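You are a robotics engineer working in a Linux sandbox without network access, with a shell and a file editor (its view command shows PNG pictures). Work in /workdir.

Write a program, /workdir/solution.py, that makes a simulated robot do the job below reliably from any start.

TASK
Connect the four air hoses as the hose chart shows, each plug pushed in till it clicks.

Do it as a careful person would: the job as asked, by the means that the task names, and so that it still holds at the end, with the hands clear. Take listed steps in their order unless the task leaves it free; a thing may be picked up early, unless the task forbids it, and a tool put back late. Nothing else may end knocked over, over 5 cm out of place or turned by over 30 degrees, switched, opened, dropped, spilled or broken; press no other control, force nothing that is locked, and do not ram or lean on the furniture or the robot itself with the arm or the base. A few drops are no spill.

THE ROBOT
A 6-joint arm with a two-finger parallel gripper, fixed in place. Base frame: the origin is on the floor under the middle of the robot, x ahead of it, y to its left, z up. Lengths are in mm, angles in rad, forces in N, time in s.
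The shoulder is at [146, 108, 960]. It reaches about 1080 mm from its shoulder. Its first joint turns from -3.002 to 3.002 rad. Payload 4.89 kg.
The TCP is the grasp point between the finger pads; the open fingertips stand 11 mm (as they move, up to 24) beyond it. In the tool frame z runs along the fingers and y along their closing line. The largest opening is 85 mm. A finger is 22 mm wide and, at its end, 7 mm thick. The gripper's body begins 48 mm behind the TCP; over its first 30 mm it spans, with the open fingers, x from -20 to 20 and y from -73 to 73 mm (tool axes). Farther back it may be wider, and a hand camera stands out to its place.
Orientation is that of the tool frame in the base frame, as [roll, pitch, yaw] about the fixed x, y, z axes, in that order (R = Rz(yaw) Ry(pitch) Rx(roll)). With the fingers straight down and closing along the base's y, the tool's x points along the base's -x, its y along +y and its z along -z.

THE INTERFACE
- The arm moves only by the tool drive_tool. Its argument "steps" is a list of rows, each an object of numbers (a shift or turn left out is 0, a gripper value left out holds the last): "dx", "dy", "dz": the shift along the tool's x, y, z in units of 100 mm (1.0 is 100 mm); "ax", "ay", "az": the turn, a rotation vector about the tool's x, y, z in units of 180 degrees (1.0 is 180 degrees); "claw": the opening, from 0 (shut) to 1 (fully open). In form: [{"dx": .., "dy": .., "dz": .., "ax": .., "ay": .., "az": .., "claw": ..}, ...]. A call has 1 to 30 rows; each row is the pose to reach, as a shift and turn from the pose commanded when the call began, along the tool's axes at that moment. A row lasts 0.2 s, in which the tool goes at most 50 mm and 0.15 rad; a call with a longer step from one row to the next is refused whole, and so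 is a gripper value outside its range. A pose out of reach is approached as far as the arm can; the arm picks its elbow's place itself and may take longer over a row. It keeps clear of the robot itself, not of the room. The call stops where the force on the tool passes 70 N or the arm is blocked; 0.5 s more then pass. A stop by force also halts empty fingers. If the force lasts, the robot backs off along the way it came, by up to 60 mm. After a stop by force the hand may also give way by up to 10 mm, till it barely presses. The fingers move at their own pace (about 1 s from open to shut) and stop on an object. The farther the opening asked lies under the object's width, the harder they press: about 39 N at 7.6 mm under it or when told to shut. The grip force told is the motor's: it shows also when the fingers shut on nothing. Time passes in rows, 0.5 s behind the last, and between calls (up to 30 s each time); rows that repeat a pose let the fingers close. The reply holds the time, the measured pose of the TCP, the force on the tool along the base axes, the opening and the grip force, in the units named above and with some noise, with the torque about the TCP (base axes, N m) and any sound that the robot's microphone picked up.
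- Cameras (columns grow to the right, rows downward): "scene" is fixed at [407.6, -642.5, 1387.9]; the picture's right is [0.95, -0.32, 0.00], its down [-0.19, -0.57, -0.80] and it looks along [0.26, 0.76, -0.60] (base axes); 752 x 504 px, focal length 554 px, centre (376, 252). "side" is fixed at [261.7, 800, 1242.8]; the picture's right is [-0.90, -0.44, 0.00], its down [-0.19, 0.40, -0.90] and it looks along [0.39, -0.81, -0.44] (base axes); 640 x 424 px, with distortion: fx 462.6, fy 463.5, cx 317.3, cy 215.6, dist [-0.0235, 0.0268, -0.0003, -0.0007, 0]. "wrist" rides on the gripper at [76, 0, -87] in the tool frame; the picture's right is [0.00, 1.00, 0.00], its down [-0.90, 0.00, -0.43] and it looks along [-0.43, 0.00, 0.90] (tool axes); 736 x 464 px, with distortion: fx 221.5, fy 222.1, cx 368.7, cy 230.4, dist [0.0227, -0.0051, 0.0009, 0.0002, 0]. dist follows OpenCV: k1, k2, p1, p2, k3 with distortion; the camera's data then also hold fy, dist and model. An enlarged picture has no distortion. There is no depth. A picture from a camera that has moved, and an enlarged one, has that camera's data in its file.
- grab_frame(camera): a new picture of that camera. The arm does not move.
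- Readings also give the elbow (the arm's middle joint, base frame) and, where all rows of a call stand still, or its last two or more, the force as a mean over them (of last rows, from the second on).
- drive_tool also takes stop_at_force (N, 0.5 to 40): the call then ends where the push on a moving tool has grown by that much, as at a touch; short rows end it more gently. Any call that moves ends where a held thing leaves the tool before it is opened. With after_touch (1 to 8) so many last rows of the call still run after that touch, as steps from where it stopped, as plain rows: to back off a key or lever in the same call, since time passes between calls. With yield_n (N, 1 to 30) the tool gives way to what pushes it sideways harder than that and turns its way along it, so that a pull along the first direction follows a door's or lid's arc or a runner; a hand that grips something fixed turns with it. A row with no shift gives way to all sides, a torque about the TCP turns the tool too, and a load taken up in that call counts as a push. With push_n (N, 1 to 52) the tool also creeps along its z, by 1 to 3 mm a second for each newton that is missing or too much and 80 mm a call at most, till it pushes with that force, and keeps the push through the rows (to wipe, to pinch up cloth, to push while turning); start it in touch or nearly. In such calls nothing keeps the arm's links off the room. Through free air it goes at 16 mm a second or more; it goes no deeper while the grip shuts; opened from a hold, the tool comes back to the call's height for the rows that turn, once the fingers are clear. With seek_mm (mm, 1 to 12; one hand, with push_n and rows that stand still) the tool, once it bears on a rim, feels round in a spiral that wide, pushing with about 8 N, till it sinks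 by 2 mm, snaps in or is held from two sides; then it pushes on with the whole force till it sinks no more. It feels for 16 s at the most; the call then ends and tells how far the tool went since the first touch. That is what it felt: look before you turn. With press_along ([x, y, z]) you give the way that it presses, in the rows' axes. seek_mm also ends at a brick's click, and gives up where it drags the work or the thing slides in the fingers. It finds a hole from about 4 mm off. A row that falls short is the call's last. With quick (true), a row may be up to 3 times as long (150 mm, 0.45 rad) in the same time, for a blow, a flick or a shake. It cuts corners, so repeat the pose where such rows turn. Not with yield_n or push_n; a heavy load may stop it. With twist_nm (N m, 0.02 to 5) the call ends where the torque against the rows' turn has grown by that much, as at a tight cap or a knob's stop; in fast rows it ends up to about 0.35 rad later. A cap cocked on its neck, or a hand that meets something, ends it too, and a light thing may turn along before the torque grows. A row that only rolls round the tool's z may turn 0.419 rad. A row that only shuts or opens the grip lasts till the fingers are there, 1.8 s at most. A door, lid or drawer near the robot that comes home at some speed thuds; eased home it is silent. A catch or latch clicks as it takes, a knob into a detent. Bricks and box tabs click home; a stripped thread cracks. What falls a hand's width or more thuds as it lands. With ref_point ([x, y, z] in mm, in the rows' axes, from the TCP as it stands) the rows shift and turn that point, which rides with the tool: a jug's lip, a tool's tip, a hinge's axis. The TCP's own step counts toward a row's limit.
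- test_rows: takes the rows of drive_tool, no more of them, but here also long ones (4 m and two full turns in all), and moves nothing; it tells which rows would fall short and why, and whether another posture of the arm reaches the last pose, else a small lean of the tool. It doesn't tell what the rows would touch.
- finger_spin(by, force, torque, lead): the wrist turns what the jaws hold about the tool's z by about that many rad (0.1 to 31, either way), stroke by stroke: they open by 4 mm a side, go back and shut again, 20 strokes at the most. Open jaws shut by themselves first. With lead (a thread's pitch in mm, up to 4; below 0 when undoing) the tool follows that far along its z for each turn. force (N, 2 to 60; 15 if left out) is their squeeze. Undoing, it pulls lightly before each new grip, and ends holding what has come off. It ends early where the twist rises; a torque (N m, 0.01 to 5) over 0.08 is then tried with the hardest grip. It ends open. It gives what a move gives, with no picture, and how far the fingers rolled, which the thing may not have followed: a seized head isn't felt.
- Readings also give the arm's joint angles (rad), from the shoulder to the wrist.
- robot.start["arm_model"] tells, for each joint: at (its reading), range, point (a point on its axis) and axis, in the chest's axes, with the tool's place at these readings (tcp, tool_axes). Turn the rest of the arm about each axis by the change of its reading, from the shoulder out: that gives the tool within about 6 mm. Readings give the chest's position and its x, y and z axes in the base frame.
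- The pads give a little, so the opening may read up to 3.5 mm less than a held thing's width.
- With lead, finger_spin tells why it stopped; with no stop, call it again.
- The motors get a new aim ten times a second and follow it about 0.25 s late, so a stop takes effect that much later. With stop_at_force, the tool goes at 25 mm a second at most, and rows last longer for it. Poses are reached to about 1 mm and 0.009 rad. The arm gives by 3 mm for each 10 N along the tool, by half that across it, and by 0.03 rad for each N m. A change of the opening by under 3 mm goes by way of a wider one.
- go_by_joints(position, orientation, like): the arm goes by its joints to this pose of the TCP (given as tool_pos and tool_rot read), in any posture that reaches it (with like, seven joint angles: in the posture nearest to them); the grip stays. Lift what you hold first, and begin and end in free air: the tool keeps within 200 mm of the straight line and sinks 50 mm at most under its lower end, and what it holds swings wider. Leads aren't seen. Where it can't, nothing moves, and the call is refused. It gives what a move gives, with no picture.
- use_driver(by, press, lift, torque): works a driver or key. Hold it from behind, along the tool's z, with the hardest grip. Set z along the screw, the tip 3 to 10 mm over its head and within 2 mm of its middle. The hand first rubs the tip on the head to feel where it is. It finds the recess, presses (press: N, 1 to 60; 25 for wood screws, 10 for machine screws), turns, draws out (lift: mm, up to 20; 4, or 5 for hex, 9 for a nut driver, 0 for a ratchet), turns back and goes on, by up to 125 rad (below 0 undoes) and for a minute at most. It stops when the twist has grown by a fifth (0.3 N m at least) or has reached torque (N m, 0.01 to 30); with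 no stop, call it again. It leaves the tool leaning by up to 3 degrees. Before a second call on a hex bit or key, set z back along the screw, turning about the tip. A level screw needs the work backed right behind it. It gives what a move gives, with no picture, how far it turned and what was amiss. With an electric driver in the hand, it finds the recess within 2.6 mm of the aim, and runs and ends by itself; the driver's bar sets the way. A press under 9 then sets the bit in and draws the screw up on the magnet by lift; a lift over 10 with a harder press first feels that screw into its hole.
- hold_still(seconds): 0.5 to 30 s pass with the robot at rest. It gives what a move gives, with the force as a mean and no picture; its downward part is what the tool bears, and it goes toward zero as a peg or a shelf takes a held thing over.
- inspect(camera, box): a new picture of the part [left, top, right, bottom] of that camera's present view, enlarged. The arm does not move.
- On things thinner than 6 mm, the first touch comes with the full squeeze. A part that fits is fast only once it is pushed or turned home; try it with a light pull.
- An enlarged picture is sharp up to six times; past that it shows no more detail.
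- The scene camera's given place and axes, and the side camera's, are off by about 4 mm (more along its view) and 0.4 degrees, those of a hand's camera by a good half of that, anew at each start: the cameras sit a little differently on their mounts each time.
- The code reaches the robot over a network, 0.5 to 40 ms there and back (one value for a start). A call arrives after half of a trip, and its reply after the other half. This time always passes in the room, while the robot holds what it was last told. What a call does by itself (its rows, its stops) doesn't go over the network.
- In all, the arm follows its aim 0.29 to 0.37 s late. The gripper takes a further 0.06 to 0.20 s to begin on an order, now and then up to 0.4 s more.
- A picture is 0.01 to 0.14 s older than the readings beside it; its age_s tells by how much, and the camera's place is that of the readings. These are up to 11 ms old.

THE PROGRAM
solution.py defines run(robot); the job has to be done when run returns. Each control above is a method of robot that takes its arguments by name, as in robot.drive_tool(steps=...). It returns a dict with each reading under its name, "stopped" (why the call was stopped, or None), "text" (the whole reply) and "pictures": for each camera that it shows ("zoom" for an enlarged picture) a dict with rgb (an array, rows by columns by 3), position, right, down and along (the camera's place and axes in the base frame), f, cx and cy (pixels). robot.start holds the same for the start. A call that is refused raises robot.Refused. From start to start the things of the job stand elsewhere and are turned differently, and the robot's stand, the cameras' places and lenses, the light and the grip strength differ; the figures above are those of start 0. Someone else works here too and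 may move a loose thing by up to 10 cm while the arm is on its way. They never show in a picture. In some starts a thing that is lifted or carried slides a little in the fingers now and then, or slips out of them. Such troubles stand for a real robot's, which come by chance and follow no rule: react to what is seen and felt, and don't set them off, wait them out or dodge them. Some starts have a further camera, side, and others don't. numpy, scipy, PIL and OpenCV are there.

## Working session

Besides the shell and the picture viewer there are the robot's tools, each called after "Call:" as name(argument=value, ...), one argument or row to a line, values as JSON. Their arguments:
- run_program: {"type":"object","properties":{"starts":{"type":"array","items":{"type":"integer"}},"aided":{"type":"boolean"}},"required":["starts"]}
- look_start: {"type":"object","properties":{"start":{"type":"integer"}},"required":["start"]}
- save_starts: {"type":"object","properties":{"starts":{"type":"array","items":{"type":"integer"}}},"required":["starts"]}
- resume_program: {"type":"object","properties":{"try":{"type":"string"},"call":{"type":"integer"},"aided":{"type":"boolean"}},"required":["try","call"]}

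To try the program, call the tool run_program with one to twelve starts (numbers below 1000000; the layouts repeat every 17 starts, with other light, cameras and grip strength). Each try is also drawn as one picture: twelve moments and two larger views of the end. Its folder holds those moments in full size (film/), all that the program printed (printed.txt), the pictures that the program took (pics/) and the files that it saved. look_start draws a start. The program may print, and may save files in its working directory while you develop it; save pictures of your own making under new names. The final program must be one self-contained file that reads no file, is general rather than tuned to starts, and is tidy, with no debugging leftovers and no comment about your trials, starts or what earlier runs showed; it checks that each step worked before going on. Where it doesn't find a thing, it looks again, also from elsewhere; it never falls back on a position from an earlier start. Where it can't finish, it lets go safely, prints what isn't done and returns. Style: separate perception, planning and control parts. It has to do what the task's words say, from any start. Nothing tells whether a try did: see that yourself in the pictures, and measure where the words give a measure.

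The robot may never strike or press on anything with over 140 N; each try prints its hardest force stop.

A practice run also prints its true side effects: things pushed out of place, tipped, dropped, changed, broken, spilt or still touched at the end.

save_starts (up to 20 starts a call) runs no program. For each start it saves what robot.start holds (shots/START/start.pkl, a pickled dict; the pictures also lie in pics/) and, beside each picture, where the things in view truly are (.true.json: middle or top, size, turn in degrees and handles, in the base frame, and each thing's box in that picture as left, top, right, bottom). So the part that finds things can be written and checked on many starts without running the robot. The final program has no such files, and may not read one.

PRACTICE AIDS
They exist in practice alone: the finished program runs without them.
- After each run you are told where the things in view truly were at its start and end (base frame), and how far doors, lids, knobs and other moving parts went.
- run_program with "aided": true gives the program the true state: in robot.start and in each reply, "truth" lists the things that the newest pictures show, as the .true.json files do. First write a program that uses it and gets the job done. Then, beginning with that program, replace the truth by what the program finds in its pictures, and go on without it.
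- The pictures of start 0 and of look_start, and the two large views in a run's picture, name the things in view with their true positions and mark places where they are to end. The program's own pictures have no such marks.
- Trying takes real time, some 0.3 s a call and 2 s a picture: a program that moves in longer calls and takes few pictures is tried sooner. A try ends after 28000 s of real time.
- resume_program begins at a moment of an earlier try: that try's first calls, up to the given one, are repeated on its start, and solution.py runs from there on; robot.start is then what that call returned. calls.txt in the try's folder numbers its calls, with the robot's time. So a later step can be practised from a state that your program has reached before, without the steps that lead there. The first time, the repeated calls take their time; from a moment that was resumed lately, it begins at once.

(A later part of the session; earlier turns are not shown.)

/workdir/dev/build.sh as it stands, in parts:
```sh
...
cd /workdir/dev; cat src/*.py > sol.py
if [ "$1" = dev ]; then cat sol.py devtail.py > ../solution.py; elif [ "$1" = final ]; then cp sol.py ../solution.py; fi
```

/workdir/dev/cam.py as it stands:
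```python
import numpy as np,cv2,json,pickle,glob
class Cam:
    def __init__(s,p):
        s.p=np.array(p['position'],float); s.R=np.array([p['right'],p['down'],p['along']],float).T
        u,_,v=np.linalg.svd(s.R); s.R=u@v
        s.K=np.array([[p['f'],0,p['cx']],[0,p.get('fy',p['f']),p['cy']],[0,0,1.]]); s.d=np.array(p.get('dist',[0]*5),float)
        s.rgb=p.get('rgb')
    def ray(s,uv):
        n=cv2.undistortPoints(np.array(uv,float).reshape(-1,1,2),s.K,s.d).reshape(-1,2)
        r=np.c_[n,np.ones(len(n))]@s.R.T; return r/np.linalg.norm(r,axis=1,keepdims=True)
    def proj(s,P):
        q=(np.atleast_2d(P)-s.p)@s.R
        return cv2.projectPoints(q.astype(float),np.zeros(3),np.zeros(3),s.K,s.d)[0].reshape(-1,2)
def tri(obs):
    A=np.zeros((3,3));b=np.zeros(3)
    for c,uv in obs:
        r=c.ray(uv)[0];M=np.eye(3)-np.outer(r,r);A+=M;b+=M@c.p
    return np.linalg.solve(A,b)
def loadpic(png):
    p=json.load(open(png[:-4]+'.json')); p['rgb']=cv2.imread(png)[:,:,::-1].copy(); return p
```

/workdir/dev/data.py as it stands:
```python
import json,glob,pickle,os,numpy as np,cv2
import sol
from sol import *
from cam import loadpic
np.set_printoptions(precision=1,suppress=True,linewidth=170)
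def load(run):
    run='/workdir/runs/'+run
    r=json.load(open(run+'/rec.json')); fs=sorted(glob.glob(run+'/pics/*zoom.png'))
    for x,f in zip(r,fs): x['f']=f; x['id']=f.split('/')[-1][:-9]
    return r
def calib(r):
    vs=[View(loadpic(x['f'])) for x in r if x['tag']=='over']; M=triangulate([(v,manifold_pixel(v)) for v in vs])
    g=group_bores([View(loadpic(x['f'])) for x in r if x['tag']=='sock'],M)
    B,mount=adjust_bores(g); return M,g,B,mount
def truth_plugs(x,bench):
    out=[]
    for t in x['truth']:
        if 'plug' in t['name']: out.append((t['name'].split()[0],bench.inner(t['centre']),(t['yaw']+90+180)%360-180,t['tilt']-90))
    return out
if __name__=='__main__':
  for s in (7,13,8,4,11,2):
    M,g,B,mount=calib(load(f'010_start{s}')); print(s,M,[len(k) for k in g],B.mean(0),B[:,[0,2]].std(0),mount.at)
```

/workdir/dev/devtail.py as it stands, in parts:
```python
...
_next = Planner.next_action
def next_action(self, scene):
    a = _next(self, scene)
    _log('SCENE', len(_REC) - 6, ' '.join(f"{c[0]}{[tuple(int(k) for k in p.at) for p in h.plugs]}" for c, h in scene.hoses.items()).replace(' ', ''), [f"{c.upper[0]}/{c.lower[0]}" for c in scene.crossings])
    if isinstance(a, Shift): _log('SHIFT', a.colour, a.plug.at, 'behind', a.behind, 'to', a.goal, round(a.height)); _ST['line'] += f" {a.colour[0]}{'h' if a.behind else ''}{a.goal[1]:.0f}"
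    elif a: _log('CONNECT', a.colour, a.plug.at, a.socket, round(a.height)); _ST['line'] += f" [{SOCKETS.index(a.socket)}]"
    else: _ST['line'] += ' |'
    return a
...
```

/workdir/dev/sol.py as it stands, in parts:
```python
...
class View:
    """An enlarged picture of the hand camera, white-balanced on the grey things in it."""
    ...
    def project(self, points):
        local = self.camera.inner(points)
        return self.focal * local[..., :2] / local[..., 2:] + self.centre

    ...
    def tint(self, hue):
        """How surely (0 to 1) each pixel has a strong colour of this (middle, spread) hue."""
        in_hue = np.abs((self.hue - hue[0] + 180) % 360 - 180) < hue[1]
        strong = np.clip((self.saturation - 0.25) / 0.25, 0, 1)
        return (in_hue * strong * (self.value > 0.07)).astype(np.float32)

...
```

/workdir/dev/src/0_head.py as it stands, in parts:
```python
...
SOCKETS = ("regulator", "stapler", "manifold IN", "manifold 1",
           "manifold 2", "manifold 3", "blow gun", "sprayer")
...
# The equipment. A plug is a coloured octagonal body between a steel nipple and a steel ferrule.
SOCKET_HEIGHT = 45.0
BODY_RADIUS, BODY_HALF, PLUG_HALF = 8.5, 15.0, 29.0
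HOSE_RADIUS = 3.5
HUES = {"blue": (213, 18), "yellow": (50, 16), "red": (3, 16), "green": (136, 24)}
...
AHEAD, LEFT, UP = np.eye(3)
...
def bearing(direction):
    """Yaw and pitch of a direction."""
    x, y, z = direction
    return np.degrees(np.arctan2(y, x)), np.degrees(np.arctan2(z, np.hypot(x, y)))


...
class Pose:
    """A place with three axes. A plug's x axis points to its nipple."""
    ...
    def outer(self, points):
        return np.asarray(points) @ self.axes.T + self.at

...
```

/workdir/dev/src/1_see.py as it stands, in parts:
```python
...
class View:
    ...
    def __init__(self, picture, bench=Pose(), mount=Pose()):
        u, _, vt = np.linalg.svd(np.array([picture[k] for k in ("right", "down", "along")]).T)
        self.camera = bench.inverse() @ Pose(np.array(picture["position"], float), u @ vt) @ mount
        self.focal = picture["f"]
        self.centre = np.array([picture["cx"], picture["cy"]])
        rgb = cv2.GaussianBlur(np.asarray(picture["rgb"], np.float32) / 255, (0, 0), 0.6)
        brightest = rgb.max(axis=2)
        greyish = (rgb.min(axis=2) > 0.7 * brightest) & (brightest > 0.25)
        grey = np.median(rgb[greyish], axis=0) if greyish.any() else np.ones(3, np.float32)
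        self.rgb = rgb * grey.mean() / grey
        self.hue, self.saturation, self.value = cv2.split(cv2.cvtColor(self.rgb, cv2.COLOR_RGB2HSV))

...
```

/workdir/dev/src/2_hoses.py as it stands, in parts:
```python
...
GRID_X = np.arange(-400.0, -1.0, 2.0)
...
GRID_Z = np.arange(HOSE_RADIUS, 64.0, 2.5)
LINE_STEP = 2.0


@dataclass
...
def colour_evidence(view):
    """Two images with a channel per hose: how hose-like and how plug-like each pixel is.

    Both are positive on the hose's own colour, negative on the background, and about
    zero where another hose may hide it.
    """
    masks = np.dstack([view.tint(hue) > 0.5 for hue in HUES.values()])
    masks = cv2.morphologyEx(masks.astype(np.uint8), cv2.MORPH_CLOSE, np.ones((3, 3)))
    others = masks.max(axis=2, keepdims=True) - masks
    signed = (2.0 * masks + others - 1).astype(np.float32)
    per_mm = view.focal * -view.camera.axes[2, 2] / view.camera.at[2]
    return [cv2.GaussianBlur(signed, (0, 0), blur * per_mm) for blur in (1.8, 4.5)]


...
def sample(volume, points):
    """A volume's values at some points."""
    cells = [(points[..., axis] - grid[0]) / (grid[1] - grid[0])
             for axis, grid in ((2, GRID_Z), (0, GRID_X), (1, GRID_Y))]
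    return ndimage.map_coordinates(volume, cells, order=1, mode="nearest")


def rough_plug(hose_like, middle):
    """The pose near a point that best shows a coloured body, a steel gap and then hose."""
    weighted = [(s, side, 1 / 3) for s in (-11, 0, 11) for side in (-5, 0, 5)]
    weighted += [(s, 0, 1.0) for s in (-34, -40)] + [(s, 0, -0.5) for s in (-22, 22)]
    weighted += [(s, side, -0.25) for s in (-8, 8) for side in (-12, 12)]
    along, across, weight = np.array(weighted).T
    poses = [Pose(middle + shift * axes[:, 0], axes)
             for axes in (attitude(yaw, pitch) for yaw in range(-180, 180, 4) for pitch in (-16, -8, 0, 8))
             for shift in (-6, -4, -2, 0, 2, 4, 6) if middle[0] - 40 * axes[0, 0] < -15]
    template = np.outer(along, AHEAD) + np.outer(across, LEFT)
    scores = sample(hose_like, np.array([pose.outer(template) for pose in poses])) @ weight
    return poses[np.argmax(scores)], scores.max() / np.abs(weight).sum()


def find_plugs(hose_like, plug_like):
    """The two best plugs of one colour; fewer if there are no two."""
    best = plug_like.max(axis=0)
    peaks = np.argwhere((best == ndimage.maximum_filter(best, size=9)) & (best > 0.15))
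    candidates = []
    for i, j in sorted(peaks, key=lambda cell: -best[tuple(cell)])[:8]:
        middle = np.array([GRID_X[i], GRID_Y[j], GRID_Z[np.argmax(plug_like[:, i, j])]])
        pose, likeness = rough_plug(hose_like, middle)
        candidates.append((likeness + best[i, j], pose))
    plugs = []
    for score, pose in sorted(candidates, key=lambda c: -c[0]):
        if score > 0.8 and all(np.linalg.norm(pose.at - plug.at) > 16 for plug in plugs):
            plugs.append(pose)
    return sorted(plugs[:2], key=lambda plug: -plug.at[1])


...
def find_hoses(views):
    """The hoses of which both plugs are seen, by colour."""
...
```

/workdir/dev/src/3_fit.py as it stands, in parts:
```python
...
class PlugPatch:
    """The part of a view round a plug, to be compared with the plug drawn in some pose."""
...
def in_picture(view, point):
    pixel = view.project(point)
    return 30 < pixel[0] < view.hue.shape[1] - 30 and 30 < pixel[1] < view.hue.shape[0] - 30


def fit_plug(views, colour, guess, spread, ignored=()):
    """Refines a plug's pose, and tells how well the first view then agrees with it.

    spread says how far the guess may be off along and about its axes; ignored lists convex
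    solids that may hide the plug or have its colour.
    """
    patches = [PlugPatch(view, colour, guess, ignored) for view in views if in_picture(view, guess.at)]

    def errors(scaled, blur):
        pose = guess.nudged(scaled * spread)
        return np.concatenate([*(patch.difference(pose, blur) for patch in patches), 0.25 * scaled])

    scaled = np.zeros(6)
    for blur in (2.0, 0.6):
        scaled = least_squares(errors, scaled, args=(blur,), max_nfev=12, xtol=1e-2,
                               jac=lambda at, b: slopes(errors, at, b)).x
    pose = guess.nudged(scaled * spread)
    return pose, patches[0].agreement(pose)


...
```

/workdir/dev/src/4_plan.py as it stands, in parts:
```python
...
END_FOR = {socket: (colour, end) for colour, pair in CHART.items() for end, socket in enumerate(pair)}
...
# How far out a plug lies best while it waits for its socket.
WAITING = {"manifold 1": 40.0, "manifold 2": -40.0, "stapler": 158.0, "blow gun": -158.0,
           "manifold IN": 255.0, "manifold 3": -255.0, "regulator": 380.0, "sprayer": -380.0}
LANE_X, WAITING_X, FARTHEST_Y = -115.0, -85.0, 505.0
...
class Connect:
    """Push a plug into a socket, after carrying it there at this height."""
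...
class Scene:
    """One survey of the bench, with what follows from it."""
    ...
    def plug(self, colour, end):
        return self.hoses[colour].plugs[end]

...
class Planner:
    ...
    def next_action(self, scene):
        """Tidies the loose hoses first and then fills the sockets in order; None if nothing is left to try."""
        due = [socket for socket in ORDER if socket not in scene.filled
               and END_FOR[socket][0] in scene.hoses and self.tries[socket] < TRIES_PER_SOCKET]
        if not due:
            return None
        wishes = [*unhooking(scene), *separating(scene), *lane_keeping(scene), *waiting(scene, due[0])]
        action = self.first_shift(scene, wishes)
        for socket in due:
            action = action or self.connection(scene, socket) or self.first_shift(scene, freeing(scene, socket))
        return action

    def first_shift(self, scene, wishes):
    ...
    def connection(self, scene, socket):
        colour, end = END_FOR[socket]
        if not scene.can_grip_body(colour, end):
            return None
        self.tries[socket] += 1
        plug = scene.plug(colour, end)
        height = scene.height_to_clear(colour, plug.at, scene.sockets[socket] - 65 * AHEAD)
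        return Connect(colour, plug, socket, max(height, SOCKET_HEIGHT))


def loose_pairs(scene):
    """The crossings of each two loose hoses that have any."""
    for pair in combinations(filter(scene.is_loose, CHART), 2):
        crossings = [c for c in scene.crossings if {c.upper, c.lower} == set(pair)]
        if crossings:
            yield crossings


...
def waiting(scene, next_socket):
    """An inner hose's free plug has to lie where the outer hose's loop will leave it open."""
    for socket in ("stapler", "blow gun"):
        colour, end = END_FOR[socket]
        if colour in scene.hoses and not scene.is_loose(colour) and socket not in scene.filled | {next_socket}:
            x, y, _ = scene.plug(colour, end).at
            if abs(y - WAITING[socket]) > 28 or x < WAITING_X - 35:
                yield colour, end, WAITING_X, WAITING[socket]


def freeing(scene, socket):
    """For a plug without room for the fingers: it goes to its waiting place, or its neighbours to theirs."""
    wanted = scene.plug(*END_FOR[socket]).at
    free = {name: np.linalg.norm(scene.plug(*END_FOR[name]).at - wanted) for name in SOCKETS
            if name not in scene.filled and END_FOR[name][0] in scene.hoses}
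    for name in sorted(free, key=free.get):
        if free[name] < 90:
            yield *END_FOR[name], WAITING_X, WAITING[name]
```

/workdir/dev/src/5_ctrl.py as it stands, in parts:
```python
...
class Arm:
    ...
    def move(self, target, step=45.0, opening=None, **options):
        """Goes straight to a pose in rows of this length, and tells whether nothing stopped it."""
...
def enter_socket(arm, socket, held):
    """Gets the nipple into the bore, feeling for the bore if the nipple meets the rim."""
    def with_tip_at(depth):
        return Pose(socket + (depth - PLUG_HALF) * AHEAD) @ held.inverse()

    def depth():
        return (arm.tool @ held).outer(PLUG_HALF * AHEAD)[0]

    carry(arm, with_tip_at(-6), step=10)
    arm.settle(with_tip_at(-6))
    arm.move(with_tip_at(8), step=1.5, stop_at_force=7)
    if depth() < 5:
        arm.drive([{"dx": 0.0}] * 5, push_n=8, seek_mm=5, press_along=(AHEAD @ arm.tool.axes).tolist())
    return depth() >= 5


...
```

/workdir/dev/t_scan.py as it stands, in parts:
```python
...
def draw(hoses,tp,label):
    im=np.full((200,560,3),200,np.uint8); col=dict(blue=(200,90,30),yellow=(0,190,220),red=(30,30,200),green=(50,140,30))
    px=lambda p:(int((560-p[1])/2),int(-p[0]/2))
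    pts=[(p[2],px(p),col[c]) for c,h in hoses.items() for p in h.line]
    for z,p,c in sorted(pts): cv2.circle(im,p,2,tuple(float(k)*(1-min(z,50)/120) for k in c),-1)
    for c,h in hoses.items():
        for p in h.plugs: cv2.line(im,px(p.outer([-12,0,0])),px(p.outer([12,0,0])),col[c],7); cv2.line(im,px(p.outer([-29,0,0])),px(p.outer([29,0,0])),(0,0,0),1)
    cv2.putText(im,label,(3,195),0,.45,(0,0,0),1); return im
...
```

View /workdir/dev/s.jpg

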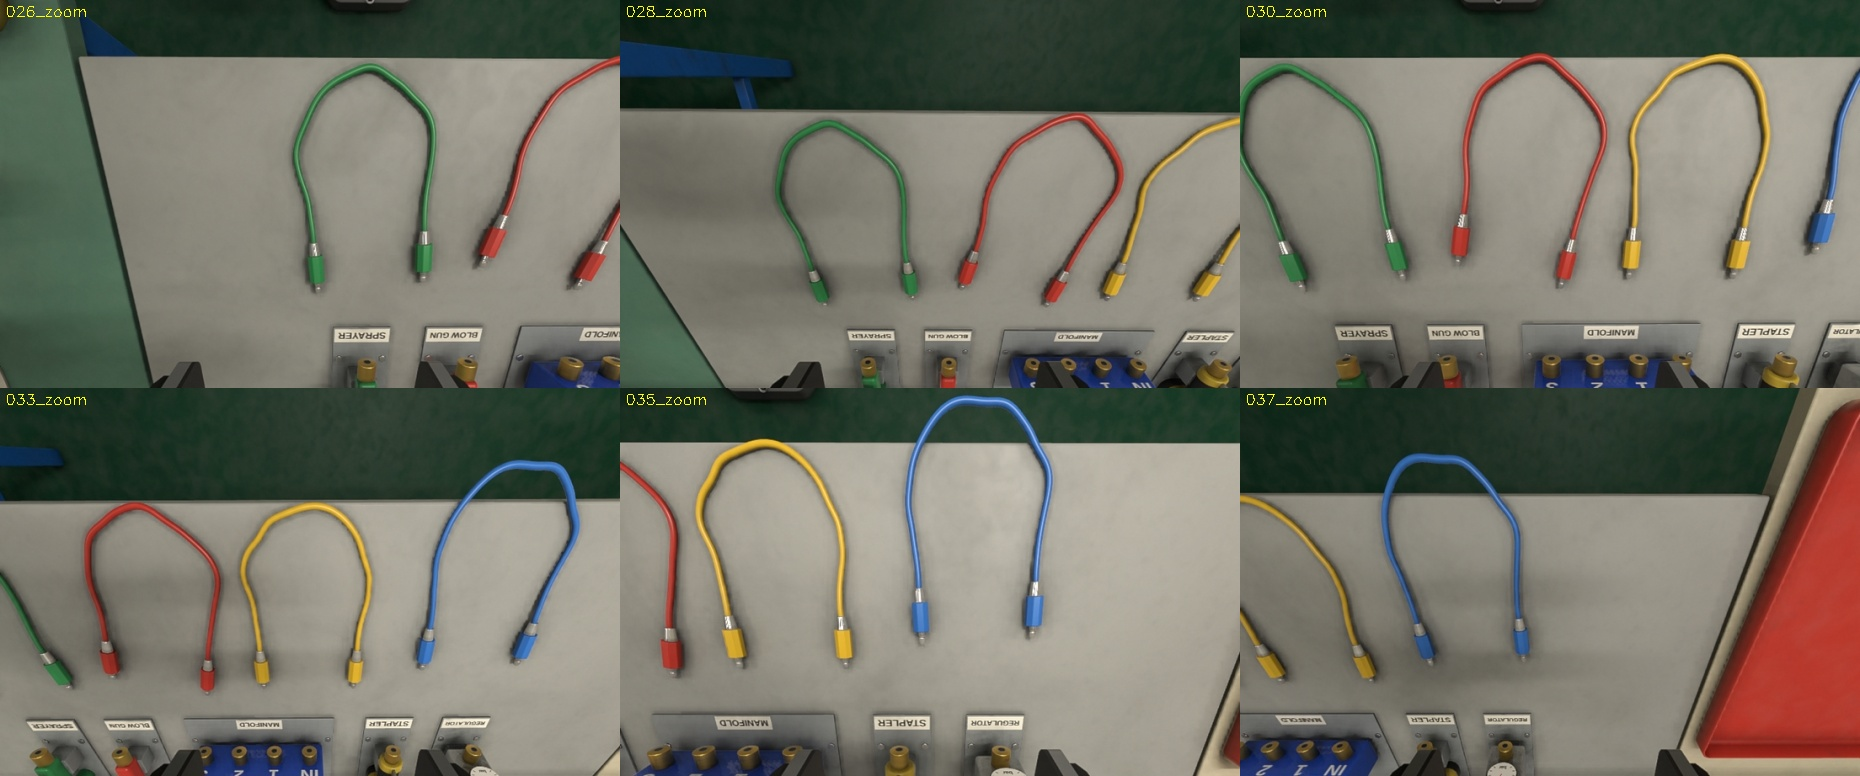

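```bash
cd /workdir/dev; cat >> data.py <<'E'
def getcal(run):
    a,b,c,d,s=pickle.load(open(f'/workdir/runs/{run}/calib.pkl','rb')); return Pose(a,b),Pose(c,d),s
E
python3 - <<'E'
from data import *
for s in (6,13,11):
    run=f'011_start{s}'; r=load(run); bench,mount,socks=getcal(run)
    for x in [x for x in r if x['tag']=='scan'][:3]:
        v=View(loadpic(x['f']),bench,mount); g=np.median(v.value[v.saturation<.15]); ey=int(v.project(np.array([-303,v.camera.at[1],0.]))[1])
        o=[]
        for c in('green','blue'):
            m=v.tint(HUES[c])>.5; fl=m.copy(); fl[ey-3:]=0; fl[:,:150]=0; ho=m.copy(); ho[:ey+5]=0; ho[380:]=0; ho[:,:200]=0
            o+=[np.percentile(v.value[k]/g*100,q).round() if k.sum()>50 else None for k,q in((fl,[50,90,99]),(ho,[2,10,50]))]
        print(s,round(g,2),*o)
E
cd ..; grep -B7 -A2 SEEK runs/011_start13/log.txt | cut -c1-330;  grep -B7 -A2 SEEK runs/011_start11/log.txt | cut -c1-330; grep held runs/011_start*/log.txt | cut -c14-200
```

```text
6 0.53 [32. 41. 42.] [30. 32. 60.] None None
6 0.49 [37. 41. 42.] [28. 33. 72.] [62. 66. 77.] None
6 0.55 [38. 41. 42.] [32. 33. 38.] None [ 43.  54. 120.]
13 0.6 [31. 41. 97.] [26. 28. 66.] None None
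13 0.58 [ 36.  40. 101.] [27. 32. 89.] [58. 63. 77.] None
13 0.55 [38. 41. 95.] [28. 30. 39.] None [ 54.  66. 119.]
11 0.59 [36. 41. 92.] [32. 33. 41.] None None
11 0.53 [36. 40. 97.] [28. 30. 75.] [58. 63. 78.] None
11 0.61 [38. 41. 42.] [34. 35. 40.] None [45. 50. 78.]
    743.4 [-124.9  139.4   27.8] [0.2, 1.5, 0.2] 16.7   
    745.8 [-124.7  140.1   63.5] [-0.1, 0.1, 0.0] 16.7   
    751.7 [-70.3  23.2  64.7] [-0.3, -0.5, -0.3] 16.7   
    752.8 [-71.1  25.6  64.4] [0.5, 0.1, -1.1] 16.7   
  held 161 [-65.6  25.6  45. ] [-0.1 -0.2] -> [-65.3  26.3  44.9] [-0.5 -0.3] TRUE [-66.   25.   46.6] yaw 0.0 pitch -1
    755.8 [-40.8  24.3  64.1] [-0.2, -0.5, -0.7] 16.7   
    757.9 [-32.5  24.4  64.3] [0.6, -0.5, 1.7] 16.7  stopped in row 8: the force on the tool changed by as much as was asked; the commanded pose now lies on the ro 
    775.4 [-23.1  23.6  62.2] [-5.1, 9.7, -1.7] 16.7   SEEK .25, -0.16, 1.8] ft_torque: [0.17, 0.27, 0.24] finger_gap: 16.7 gripper_force: 22.6 joint angles: [0.14, 0.791, 0.0, 1.435, 2.405, 1.604, 0.112] elbow: [358.9, 47.3, 1260.7] joints allow a turn about the tool's z of: [2.793, -3.142] the tool went since the first touch: 
    778.1 [-15.6  24.   62.5] [-25.0, 9.4, 0.0] 16.7 snap  
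    780.2 [-15.6  24.1  62.6] [0.1, -0.3, 0.5] 27.5   
--
    1164.7 [-69.9 195.9  65.2] [-0.3, 0.0, -0.2] 17.1   
    1165.8 [-70.7 195.1  64. ] [0.0, 0.2, -0.4] 17.1   
  held 236 [-65.3 195.1  44.6] [ 0.2 -0.1] -> [-65.3 195.8  44.5] [ 0.5 -0.3] TRUE [-66.  195.   45.6] yaw 0.0 pitch -1
    1168.8 [-39.3 193.3  65.4] [-0.6, 0.1, -0.2] 17.1   
    1169.9 [-41.  194.8  64.3] [-0.3, 0.3, -0.6] 17.1   
    1171.0 [-40.8 194.6  64.3] [0.5, 0.7, -0.1] 17.1   
    1173.2 [-31.3 194.3  64.7] [0.1, 0.6, 0.8] 17.1  stopped in row 9: the force on the tool changed by as much as was asked; the commanded pose now lies on the ro 
    1180.7 [-24.5 193.9  65.2] [-1.0, 1.3, -0.1] 17.1  stopped in row 5: it sank and bears again, or is held from two sides; the commanded pose is now the measured o SEEK .925, 0.0, 1.161, 2.265, 1.632, 0.351] elbow: [373.4, 123.7, 1215.2] joints allow a turn about the tool's z of: [2.618, -3.316] the tool went since the first t
    1183.4 [-18.9 194.3  64.7] [0.3, -0.1, -1.0] 16.4 snap stopped in row 11: the force on the tool changed by as much as was asked; the commanded pose now lies on the r 
    1185.2 [-19.  194.3  64.7] [-0.1, -0.5, -0.2] 26.9   
    1208.7 [-85.1 159.8  64.3] [0.2, 0.1, -0.2] 16.6   
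    1211.1 [-69.1 194.1  65.6] [0.8, -0.1, -1.0] 16.6   
    1212.1 [-68.8 194.4  64.5] [-0.1, 0.5, -0.8] 16.6   
  held 249 [-64.8 194.4  45. ] [-0.  -0.3] -> [-64.4 194.   45. ] [-0.2 -0.2] TRUE [-65.2 194.4  44.3] yaw 0.0 pitch -1
    1215.5 [-39.7 195.7  63.4] [0.7, 0.4, 0.0] 16.6   
    1216.5 [-39.5 195.7  64.4] [0.9, 0.2, -0.9] 16.6   
    1218.8 [-31.  195.7  64.5] [-0.7, 0.3, 0.1] 16.6  stopped in row 9: the force on the tool changed by as much as was asked; the commanded pose now lies on the ro 
    1227.1 [-23.  195.4  65.2] [0.0, 1.9, 0.0] 16.6  stopped in row 5: it sank and bears again, or is held from two sides; the commanded pose is now the measured o SEEK 0.892, 0.0, 1.218, 2.292, 1.593, 0.141] elbow: [386.1, 59.0, 1225.6] joints allow a turn about the tool's z of: [2.793, -3.142] the tool went since the first tou
    1229.6 [-18.3 195.8  65.2] [-4.3, 1.5, 1.6] 16.6 snap stopped in row 10: the force on the tool changed by as much as was asked; the commanded pose now lies on the r 
    1231.3 [-18.4 195.8  65.2] [0.1, 1.2, -0.3] 27.5   
t11/log.txt:  held 167 [-65.4  25.9  44.9] [0.  0.1] -> [-65.7  25.1  44.8] [-0.2  0.1] TRUE [-66.   26.4  44.3] yaw 0.0 pitch -1
t11/log.txt:  held 201 [-64.4 -25.   45.5] [-0.1  0. ] -> [-64.  -25.8  45.4] [0.3 0.5] TRUE [-66.  -24.6  45.3] yaw 0.0 pitch 0
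t11/log.txt:  held 209 [-65.3 309.7  45.5] [0.1 0. ] -> [-65.5 309.2  45.4] [-0.2 -0.7] TRUE [-66.3 309.4  44.3] yaw 0.0 pitch -1
t11/log.txt:  held 229 [-64.8  74.5  45. ] [ 0.2 -0.2] -> [-65.1  73.8  44.9] [ 0.1 -0.6] TRUE [-65.1  74.4  44.3] yaw 1.0 pitch -1
t11/log.txt:  held 249 [-64.8 194.4  45. ] [-0.  -0.3] -> [-64.4 194.   45. ] [-0.2 -0.2] TRUE [-65.2 194.4  44.3] yaw 0.0 pitch -1
t11/log.txt:    1227.1 [-23.  195.4  65.2] [0.0, 1.9, 0.0] 16.6  stopped in row 5: it sank and bears again, or is held from two sides; the commanded pose is now the measured o SEEK 0.892,
t11/log.txt:  held 276 [ -65.6 -195.2   45.1] [ 0.2 -0.1] -> [ -66.  -195.9   44.9] [ 0.3 -0.4] TRUE [ -66.8 -195.6   44.3] yaw 1.0 pitch -1
t13/log.txt:  held 161 [-65.6  25.6  45. ] [-0.1 -0.2] -> [-65.3  26.3  44.9] [-0.5 -0.3] TRUE [-66.   25.   46.6] yaw 0.0 pitch -1
t13/log.txt:  held 188 [-64.7 -25.   44.8] [-0.  -0.1] -> [-64.6 -24.1  44.7] [-0.1  0.2] TRUE [-65.  -25.   46.6] yaw 0.0 pitch 0
t13/log.txt:  held 196 [-64.6 310.7  44.3] [ 0.2 -0.3] -> [-64.4 311.6  44.3] [ 0.2 -0.2] TRUE [-64.  311.   45.6] yaw 0.0 pitch -1
t13/log.txt:  held 216 [-65.   75.2  44.7] [-0.1 -0. ] -> [-64.9  75.9  44.6] [-0.4  0.4] TRUE [-65.   75.   45.6] yaw 0.0 pitch 0
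t13/log.txt:  held 236 [-65.3 195.1  44.6] [ 0.2 -0.1] -> [-65.3 195.8  44.5] [ 0.5 -0.3] TRUE [-66.  195.   45.6] yaw 0.0 pitch -1
t13/log.txt:    1180.7 [-24.5 193.9  65.2] [-1.0, 1.3, -0.1] 17.1  stopped in row 5: it sank and bears again, or is held from two sides; the commanded pose is now the measured o SEEK .925
t13/log.txt:  held 382 [ -64.6 -194.6   44.8] [-0.1  0.1] -> [ -64.4 -193.9   44.7] [-0.2  0.4] TRUE [ -63.9 -195.    45.6] yaw 0.0 pitch 0
t6/log.txt:  held 134 [-65.1  25.3  45.3] [-0.3  0. ] -> [-65.   26.3  45.2] [-0.6  0.6] TRUE [-65.3  25.2  45.3] yaw 0.0 pitch 0
t6/log.txt:  held 217 [-65.8 -24.9  44.8] [0.1 0.1] -> [-65.4 -24.   44.7] [0.5 0.8] TRUE [-65.2 -24.8  44.3] yaw 0.0 pitch 0
t6/log.txt:  held 256 [-65.5 311.   44.6] [-0. -0.] -> [-64.5 311.8  44.6] [0.2 0.6] TRUE [-65.7 311.2  45.3] yaw 0.0 pitch -1
t6/log.txt:  held 737 [ -65.5 -195.1   45. ] [-0.1  0.1] -> [ -65.4 -194.1   45. ] [-0.3  0.6] TRUE [ -65.  -194.8   44.3] yaw 0.0 pitch 0
t6/log.txt:  held 757 [-65.5 194.8  45.7] [-0.2 -0.2] -> [-65.4 196.   45.6] [-0.1 -0.5] TRUE [-66.5 195.2  45.3] yaw -1.0 pitch -2
```

```bash
cd /workdir; tail -12 runs/011_start6/log.txt | cut -c1-250; tail -5 runs/011_start6/calls.txt | cut -c1-300; grep -n "CONNECT blue" -A30 runs/011_start6/log.txt | grep -v "^[0-9]*-    " | head -14 | cut -c1-220;  grep -h -A1 "CONNECT blue.*regul" runs/011_start1[13]/log.txt | head -3; grep -h -B1 "CONNECT blue.*IN" runs/011_start1[13]/log.txt | cut -c1-200; grep -h -B1 "CONNECT yellow.*stap" runs/011_start1[13]/log.txt | cut -c1-200; python3 -c "
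import json;print(json.dumps(__import__('pickle').load(open('shots/0/start.pkl','rb'))['arm_model'])[:1100])"
```

```text
CONNECT green [-360.9  538.3   28.5] manifold 3 70
    3481.9 [-355.5  533.3  116.5] [0.2, 0.7, 0.3] 27.7   
  lying 814 [-360.9  538.3   28.5] [124.   0.] -> None TRUE [-14.7 309.3  44.3] yaw 0.0 pitch 0
  SETBACK the plug isn't where it was seen
    3485.8 [-360.7  532.6  125.2] [0.9, -0.6, 0.7] 27.7   
SCENE 827 b[(-12,310,43),(-49,202,8)]y[(-7,194,45),(-14,24,46)]r[(-12,-26,46),(-12,-196,46)]g[(-363,543,18),(-368,-59,53)] []
CONNECT green [-363.8  544.    18.8] manifold 3 70
    3560.1 [-362.2  536.5  107.5] [0.3, -0.4, -0.4] 27.1   
  lying 833 [-363.8  544.    18.8] [84.  8.] -> None TRUE [-14.7 309.3  44.3] yaw 0.0 pitch 0
  SETBACK the plug isn't where it was seen
    3562.9 [-365.6  536.1  124.3] [0.5, -0.2, -0.3] 27.1   
SCENE 846 b[(-12,310,43),(-48,204,6)]y[(-7,194,45),(-14,24,46)]r[(-12,-26,46),(-12,-196,46)]g[(-362,547,5),(-358,533,41)] []
1945 3614.3 s inspect
1946 3616.5 s drive_tool
1947 3616.5 s inspect
1948 3628.8 s drive_tool
1949 3628.8 s inspect
219:CONNECT blue [-112.  386.    6.] regulator 45
221-  lying 255 [-112.  386.    6.] [0. 0.] -> [-114.3  385.7    7.4] [0.3 0.8] TRUE [-114.7  385.1    7.3] yaw 1.0 pitch 0
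229-  held 256 [-65.5 311.   44.6] [-0. -0.] -> [-64.5 311.8  44.6] [0.2 0.6] TRUE [-65.7 311.2  45.3] yaw 0.0 pitch -1
239-SCENE 269 b[(-12,310,43),(-67,192,8)]y[(-88,170,8),(-14,24,46)]r[(-12,-26,46),(-79,-161,8)]g[(-364,545,4),(-366,-462,3)] []
240-SHIFT blue [-68.  192.6   8.5] behind 50.0 to [-85.  255.    8.5] 46
242-  lying 275 [-68.  192.6   8.5] [-8. -0.] -> [-68.6 192.1   8.7] [-10.3   0.6] TRUE [-68.5 192.2   8.3] yaw -10.0 pitch 0
--
354:CONNECT blue [-332. -430.   51.] manifold IN 69
356-  lying 430 [-332. -430.   51.] [-92.  -0.] -> None TRUE [ -97.8 -367.8    7.3] yaw 6.0 pitch 0
357-  SETBACK the plug isn't where it was seen
358-SCENE 443 b[(-12,310,43),(-57,190,10)]y[(-81,171,8),(-12,24,46)]r[(-12,-26,46),(-79,-161,8)]g[(-365,-387,13),(-364,-414,12)] []
359-SHIFT yellow [-81.9 171.3   8.5] behind 42.0 to [-85.  158.    8.5] 48
361-  lying 449 [-81.9 171.3   8.5] [20.  0.] -> [-83.2 170.9   8.2] [18.8  1.3] TRUE [-83.5 170.2   7.3] yaw 19.0 pitch 0
372-SCENE 450 b[(-55,190,8),(-332,-474,8)]y[(-83,171,8),(-14,24,34)]r[(-18,-26,43),(-78,-162,8)]g[(-309,-430,52),(-310,-432,34)] ['b/y', 'b/y', 'b/y', 'b/y', 'b/y', 'b/y', 'b/y', 'b/y', 'b/y', 'b/y', 'b/y', 'b/y', 'b/y',
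CONNECT blue [-116.   454.     8.5] regulator 45
    989.1 [-121.4  454.7  100.4] [0.8, 0.0, 0.9] 27.6   
--
SCENE 222 b[(-12,310,46),(-29,253,8)]y[(-78,162,8),(-12,26,46)]r[(-12,-24,46),(-71,-155,8)]g[(-364,537,32),(-367,-353,10)] []
CONNECT blue [-29.9 253.3   8.5] manifold IN 45
--
SCENE 209 b[(-14,310,46),(-46,230,8)]y[(-79,161,8),(-14,24,46)]r[(-14,-24,46),(-91,-169,8)]g[(-361,537,26),(-358,-397,34)] []
CONNECT blue [-46.  230.    8.5] manifold IN 45
SCENE 242 b[(-12,310,46),(-12,74,46)]y[(-78,162,8),(-12,24,46)]r[(-12,-24,46),(-69,-155,8)]g[(-367,535,29),(-362,520,56)] ['b/y']
CONNECT yellow [-78.  162.    8.5] stapler 45
--
SCENE 229 b[(-12,310,46),(-14,74,46)]y[(-79,161,8),(-13,24,45)]r[(-14,-24,46),(-91,-169,8)]g[(-360,-62,58),(-346,-305,54)] ['b/y']
CONNECT yellow [-79.9 161.3   8.5] stapler 45
{"at": [-0.67248, -0.28397, 0.0, 2.04622, 1.76261, 1.57115, -0.673], "range": [[-2.96706, 2.96706], [-1.65806, 1.95477], [0.0, 0.0], [0.03491, 2.86234], [-1.15192, 4.76475], [-2.96706, 2.96706], [-3.05433, 3.05433]], "point": [[60.0, 0.0, 0.0], [146.0, 108.0, 0.0], [146.0, 108.0, 0.0], [-28.8, 79.6, 408.0], [272.3, -160.1, 333.4], [351.4, -60.7, 333.4], [429.6, -123.1, 233.4]], "axis": [[0.0, 0.0, 1.0], [0.6229, 0.7823, 0.0], [0.0, 0.0, 0.0], [0.6229, 0.7823, 0.0], [-0.6229, -0.7823, 0.0], [-0.7823, 0.6229, -0.0003], [0.0, -0.0004, -1.0]], "slides": [false, false, false, false, false, false, false], "tcp": [429.6, -123.1, 91.4], "tool_axes": [[-1.0, -0.0005, 0.0], [-0.0005, 1.0, -0.0004], [0.0, -0.0004, -1.0]]}
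```

```bash
cd /workdir/dev; python3 - <<'E'
import re
def sub(f,a,b):
    s=open('src/'+f).read(); assert a in s,(f,a); open('src/'+f,'w').write(s.replace(a,b))
sub('1_see.py',"        self.rgb = rgb * grey.mean() / grey\n","        self.grey = grey.mean()\n        self.rgb = rgb * self.grey / grey\n")
sub('2_hoses.py',"    masks = np.dstack([view.tint(hue) > 0.5 for hue in HUES.values()])\n",
"    lit = view.value > 0.52 * view.grey  # the floor beyond the bench is a dark green\n    masks = np.dstack([lit & (view.tint(hue) > 0.5) for hue in HUES.values()])\n")
sub('2_hoses.py',"    peaks = np.argwhere((best == ndimage.maximum_filter(best, size=9)) & (best > 0.15))\n",
"    standing_out = (best == ndimage.maximum_filter(best, size=9)) & (best > 0.15)\n    peaks = np.argwhere(standing_out & (GRID_X > -BENCH_DEPTH)[:, None])\n")
sub('2_hoses.py',"""        pose, likeness = rough_plug(hose_like, middle)
        candidates.append((likeness + best[i, j], pose))
""","""        candidates.append(rough_plug(hose_like, middle))
""")
sub('2_hoses.py',"""    for score, pose in sorted(candidates, key=lambda c: -c[0]):
        if score > 0.8 and""","""    for pose, likeness in sorted(candidates, key=lambda candidate: -candidate[1]):
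        if likeness > 0.45 and""")
sub('2_hoses.py',"""    poses = [Pose(middle + shift * axes[:, 0], axes)
             for axes in (attitude(yaw, pitch) for yaw in range(-180, 180, 4) for pitch in (-16, -8, 0, 8))
             for shift in (-6, -4, -2, 0, 2, 4, 6) if middle[0] - 40 * axes[0, 0] < -15]
    template = np.outer(along, AHEAD) + np.outer(across, LEFT)
    scores = sample(hose_like, np.array([pose.outer(template) for pose in poses])) @ weight
    return poses[np.argmax(scores)], scores.max() / np.abs(weight).sum()
""","""    shifts = np.arange(-6, 7, 2.0)
    axes = PLUG_ATTITUDES[middle[0] - 40 * PLUG_ATTITUDES[:, 0, 0] < -15]
    template = (along + shifts[:, None])[..., None] * AHEAD + across[:, None] * LEFT
    scores = sample(hose_like, middle + np.einsum("aij,spj->aspi", axes, template)) @ weight
    turn, shift = np.unravel_index(scores.argmax(), scores.shape)
    return Pose(middle + shifts[shift] * axes[turn, :, 0], axes[turn]), scores.max() / np.abs(weight).sum()
""")
sub('2_hoses.py',"LINE_STEP = 2.0\n","LINE_STEP = 2.0\nPLUG_ATTITUDES = np.array([attitude(yaw, pitch) for yaw in range(-180, 180, 4) for pitch in (-16, -8, 0, 8)])\n")
sub('0_head.py',"SOCKET_HEIGHT = 45.0\n","SOCKET_HEIGHT, BENCH_DEPTH = 45.0, 295.0\n")
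sub('3_fit.py',"""    patches = [PlugPatch(view, colour, guess, ignored) for view in views if in_picture(view, guess.at)]
""","""    if not in_picture(views[0], guess.at):
        return guess, 0.0
    patches = [PlugPatch(view, colour, guess, ignored) for view in views if in_picture(view, guess.at)]
""")
sub('4_plan.py','"stapler": 158.0, "blow gun": -158.0','"stapler": 135.0, "blow gun": -135.0')
sub('4_plan.py',"if abs(y - WAITING[socket]) > 28 or x < WAITING_X - 35:","if abs(y - WAITING[socket]) > 16 or x < WAITING_X - 35:")
sub('4_plan.py',"self.first_shift(scene, freeing(scene, socket))","self.first_shift(scene, self.freeing(scene, socket))")
s=open('src/4_plan.py').read(); a=s.index('def freeing'); s=s[:a]
s=s.replace('''        return Connect(colour, plug, socket, max(height, SOCKET_HEIGHT))
''','''        return Connect(colour, plug, socket, max(height, SOCKET_HEIGHT))

    def freeing(self, scene, socket):
        """A plug without room for the fingers and its neighbours go to their waiting places, in turn."""
        wanted = scene.plug(*END_FOR[socket]).at
        near = [name for name in SOCKETS if name not in scene.filled and END_FOR[name][0] in scene.hoses
                and np.linalg.norm(scene.plug(*END_FOR[name]).at - wanted) < 90]
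        for name in sorted(near, key=lambda name: self.shifts[END_FOR[name]]):
            yield *END_FOR[name], WAITING_X, WAITING[name]
''')
open('src/4_plan.py','w').write(s)
sub('5_ctrl.py',"arm.move(with_tip_at(8), step=1.5, stop_at_force=7)","arm.move(with_tip_at(8), step=1.5, stop_at_force=11)")
s=open('devtail.py').read()
s=s.replace("    a = _next(self, scene)\n","    _ST['n'] = _ST.get('n', 0) + 1\n    a = _next(self, scene) if _ST['n'] < 36 else None\n")
open('devtail.py','w').write(s)
E
./build.sh dev; cat > t_scan2.py <<'E'
from data import *
from t_scan import draw
import sys,time,cProfile,pstats
def scans(r):
    idx=[k for k,x in enumerate(r) if x['tag']=='scan']; out=[]
    for k in idx:
        if out and out[-1][-1]==k-1 and len(out[-1])<6: out[-1].append(k)
        else: out.append([k])
    return out
def check(run,which=None,quiet=True):
    r=load(run); bench,mount,socks=getcal(run); ims=[]
    for g in scans(r):
        if which is not None and g[0] not in which: continue
        vs=[View(loadpic(r[k]['f']),bench,mount) for k in g]; L=[]; rp=sol.rough_plug
        def spy(*a): o=rp(*a); L.append(o); return o
        sol.rough_plug=spy; H=find_hoses(vs); sol.rough_plug=rp
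        tp=list({tuple(t[1]):t for k in g for t in truth_plugs(r[k],bench)}.values()); msg=''
        for c,p,yaw,pitch in tp:
            if c not in H: msg+=f' MISS{c}'; continue
            q=min(H[c].plugs,key=lambda q:np.linalg.norm(q.at-p)); e=np.r_[q.at-p,(bearing(q.axes[:,0])[0]-yaw+180)%360-180,bearing(q.axes[:,0])[1]-pitch]
            if np.abs(e[:3]).max()>5 or np.abs(e[3:]).max()>10: msg+=f' {c}{p.round()}{e.round()}'
        good=[s for p,s in L if any(p is q for h in H.values() for q in h.plugs)]; bad=[s for p,s in L if all(np.linalg.norm(p.at-q.at)>16 for h in H.values() for q in h.plugs)]
        S=Scene(H,socks)
        print(run,g[0],f'min good {min(good):.2f} max bad {max(bad+[0]):.2f}',[2*len(h.line) for h in H.values()],[c.upper[0]+'/'+c.lower[0] for c in S.crossings],msg); ims.append(draw(H,tp,f"{run} {g[0]}"))
    return ims
if __name__=='__main__':
    ims=[]
    for a in sys.argv[1:]:
        run,_,w=a.partition(':'); r=load(run); first=[g[0] for g in scans(r)]
        ims+=check(run,[first[i] for i in eval(w)] if w.startswith('[') else eval(w+',') if w else None)
    while len(ims)%3: ims.append(ims[0]*0)
    cv2.imwrite('s.jpg',np.vstack([np.hstack(ims[k:k+3]) for k in range(0,len(ims),3)]))
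E
time python3 -m cProfile -o /tmp/prof t_scan2.py "011_start6:[0,-1]" 011_start6:269 "011_start13:[0,3,4,5,-1]" "011_start11:[0,1,4,-1]"; python3 -c "
import pstats; pstats.Stats('/tmp/prof').sort_stats('tottime').print_stats(8)" | tail -12 | cut -c1-150
```

```text
011_start6 10 min good 0.73 max bad 0.47 [522, 498, 498, 496] [] 
011_start6 846 min good 0.73 max bad 0.85 [500] []  MISSblue MISSblue MISSyellow MISSyellow MISSred MISSred
011_start6 269 min good 0.69 max bad 0.41 [174, 498, 500, 498] ['b/y']  blue[-15. 309.  44.][ -35. -105.  -36.   -4.   -0.] blue[-69. 192.   8.][19. 12.  0.  6. -0.] yellow[-90. 169.   7.][6. 5. 4. 1. 0.]
011_start13 10 min good 0.76 max bad 0.49 [498, 496, 498, 494] ['y/r'] 
011_start13 31 min good 0.68 max bad 0.43 [500] []  MISSblue MISSblue MISSyellow MISSyellow MISSred MISSred
011_start13 38 min good 0.45 max bad 0.45 [498, 296, 502, 496] []  blue[-116.  392.   10.][102. -82.  36.  12.   0.] blue[-116.  320.   10.][102. -10.  36.  -4.   0.] yellow[-107.  197.   10.][-71. -69.   1. 115.   0.] yellow[-119.  138.   10.][-59. -10.   1.  95.   0.] red[-100.   53.   10.][ 86. -77.  36.  16.   0.] red[-127.  -49.   10.][113.  25.  36.  11.   0.]
011_start13 45 min good 0.72 max bad 0.44 [552] []  MISSblue MISSblue MISSyellow MISSyellow MISSred MISSred
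011_start13 579 min good 0.46 max bad 0.45 [498, 506, 498, 496] ['b/y']  yellow[-15. 194.  47.][ 7.  2. -1.  0.  8.] red[ -15. -196.   47.][-77.  26. -38. -24.  -0.]
011_start11 10 min good 0.70 max bad 0.47 [496, 498, 498, 494] ['r/y', 'y/r'] 
011_start11 16 min good 0.55 max bad 0.52 [498, 498, 500, 490] ['r/y', 'y/r'] 
011_start11 36 min good 0.75 max bad 0.46 [498, 500, 500, 488] ['y/r'] 
011_start11 289 min good 0.52 max bad 0.44 [500, 502, 500, 494] ['b/y']  yellow[-15. 195.  44.][ 7. -1.  2. -1.  1.]

   ncalls  tottime  percall  cumtime  percall filename:lineno(function)
     5400   10.064    0.002   10.064    0.002 {warpPerspective}
       12    8.752    0.729   25.536    2.128 /workdir/dev/sol.py:284(evidence_volumes)
     2113    4.822    0.002    4.822    0.002 {method 'reduce' of 'numpy.ufunc' objects}
      314    2.396    0.008    2.396    0.008 {built-in method numpy._core._multiarray_umath.c_einsum}
      216    2.196    0.010    2.196    0.010 {GaussianBlur}
       39    2.139    0.055    2.841    0.073 /workdir/dev/sol.py:338(cheapest_path)
      288    1.978    0.007    2.113    0.007 /workdir/dev/sol.py:118(tint)
      314    1.815    0.006    1.815    0.006 {built-in method scipy.ndimage._nd_image.geometric_transform}


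real	0m42.688s
user	0m48.408s
sys	0m5.137s
```

View /workdir/dev/s.jpg

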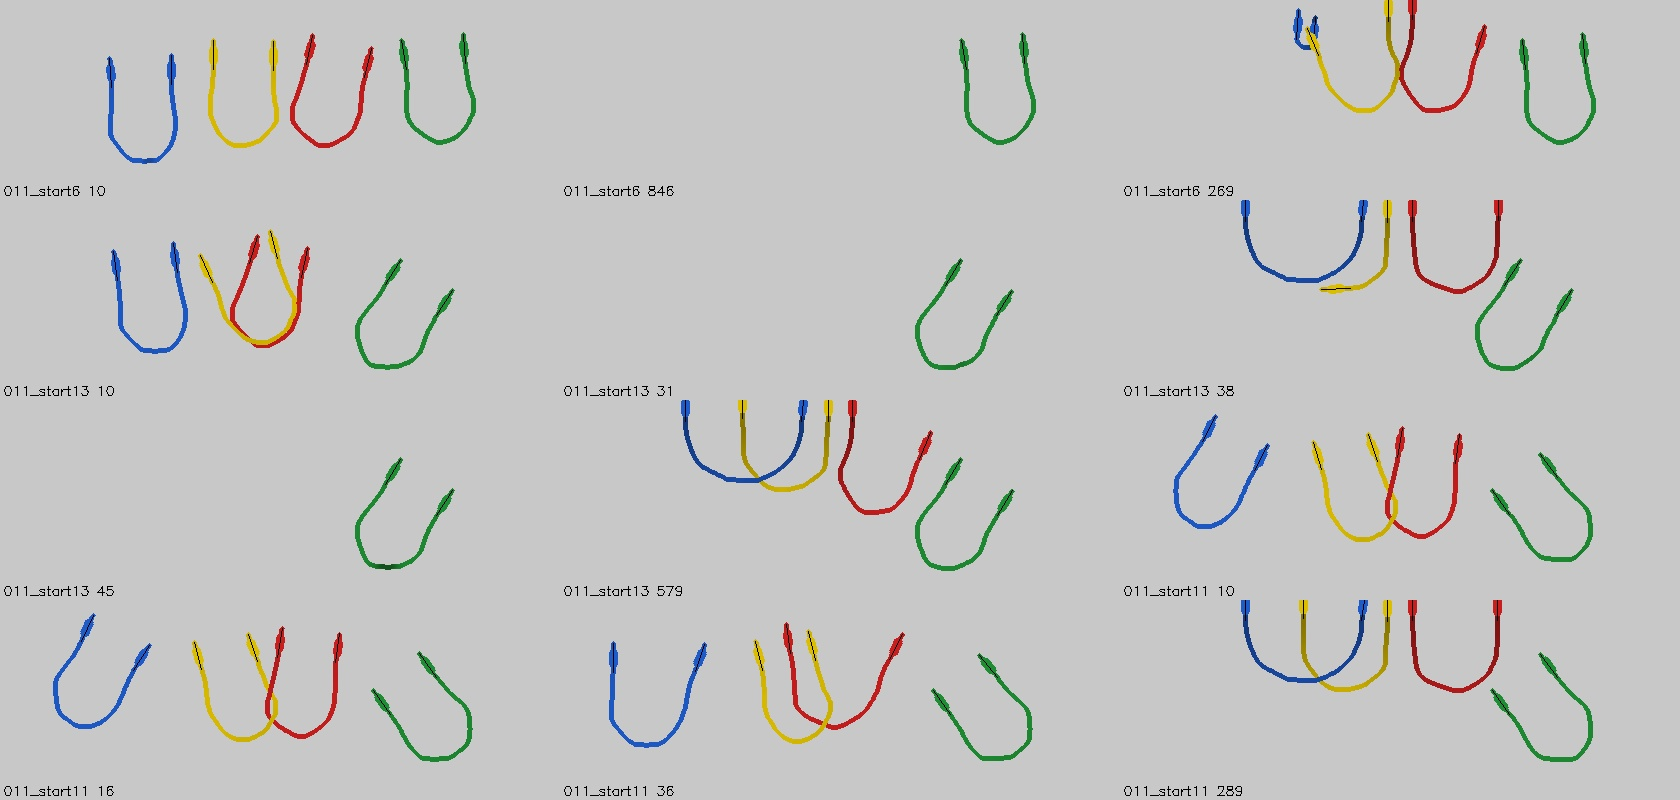

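```bash
cd /workdir/dev; sed -i "s|fs=sorted(glob.glob(run+'/pics/\*zoom.png'))|fs=sorted(glob.glob(run+'/pics/*zoom.png'),key=lambda f:int(f.split('/')[-1].split('_')[0]))|" data.py; python3 t_scan2.py "011_start6:[-1]" 011_start6:269,276,443 "011_start13:[3,4,5,12,-1]" "011_start11:[1,2,-1]"
```

```text
011_start6 846 min good 0.52 max bad 0.44 [498, 502, 500, 496] []  yellow[-15. 194.  44.][ 7. -0.  1.  0.  8.]
011_start6 269 min good 0.70 max bad 0.45 [498, 496, 498, 496] [] 
011_start6 276 min good 0.73 max bad 0.84 [500] []  MISSblue MISSblue MISSyellow MISSyellow MISSred MISSred
011_start6 443 min good 0.69 max bad 0.46 [498, 498, 500, 494] [] 
011_start13 31 min good 0.75 max bad 0.50 [496, 498, 498, 494] ['y/r'] 
011_start13 38 min good 0.76 max bad 0.52 [496, 496, 496, 494] [] 
011_start13 45 min good 0.77 max bad 0.50 [496, 496, 496, 494] [] 
011_start13 93 min good 0.76 max bad 0.52 [496, 496, 498, 494] [] 
011_start13 579 min good 0.50 max bad 0.48 [500, 518, 498, 498] ['b/y']  yellow[-15. 194.  47.][ 19.   0.   0.   4. -16.]
011_start11 16 min good 0.55 max bad 0.52 [498, 498, 500, 490] ['r/y', 'y/r'] 
011_start11 23 min good 0.70 max bad 0.47 [498, 498, 498, 496] ['y/r'] 
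011_start11 289 min good 0.52 max bad 0.44 [500, 502, 500, 494] ['b/y']  yellow[-15. 195.  44.][ 7. -1.  2. -1.  1.]
```

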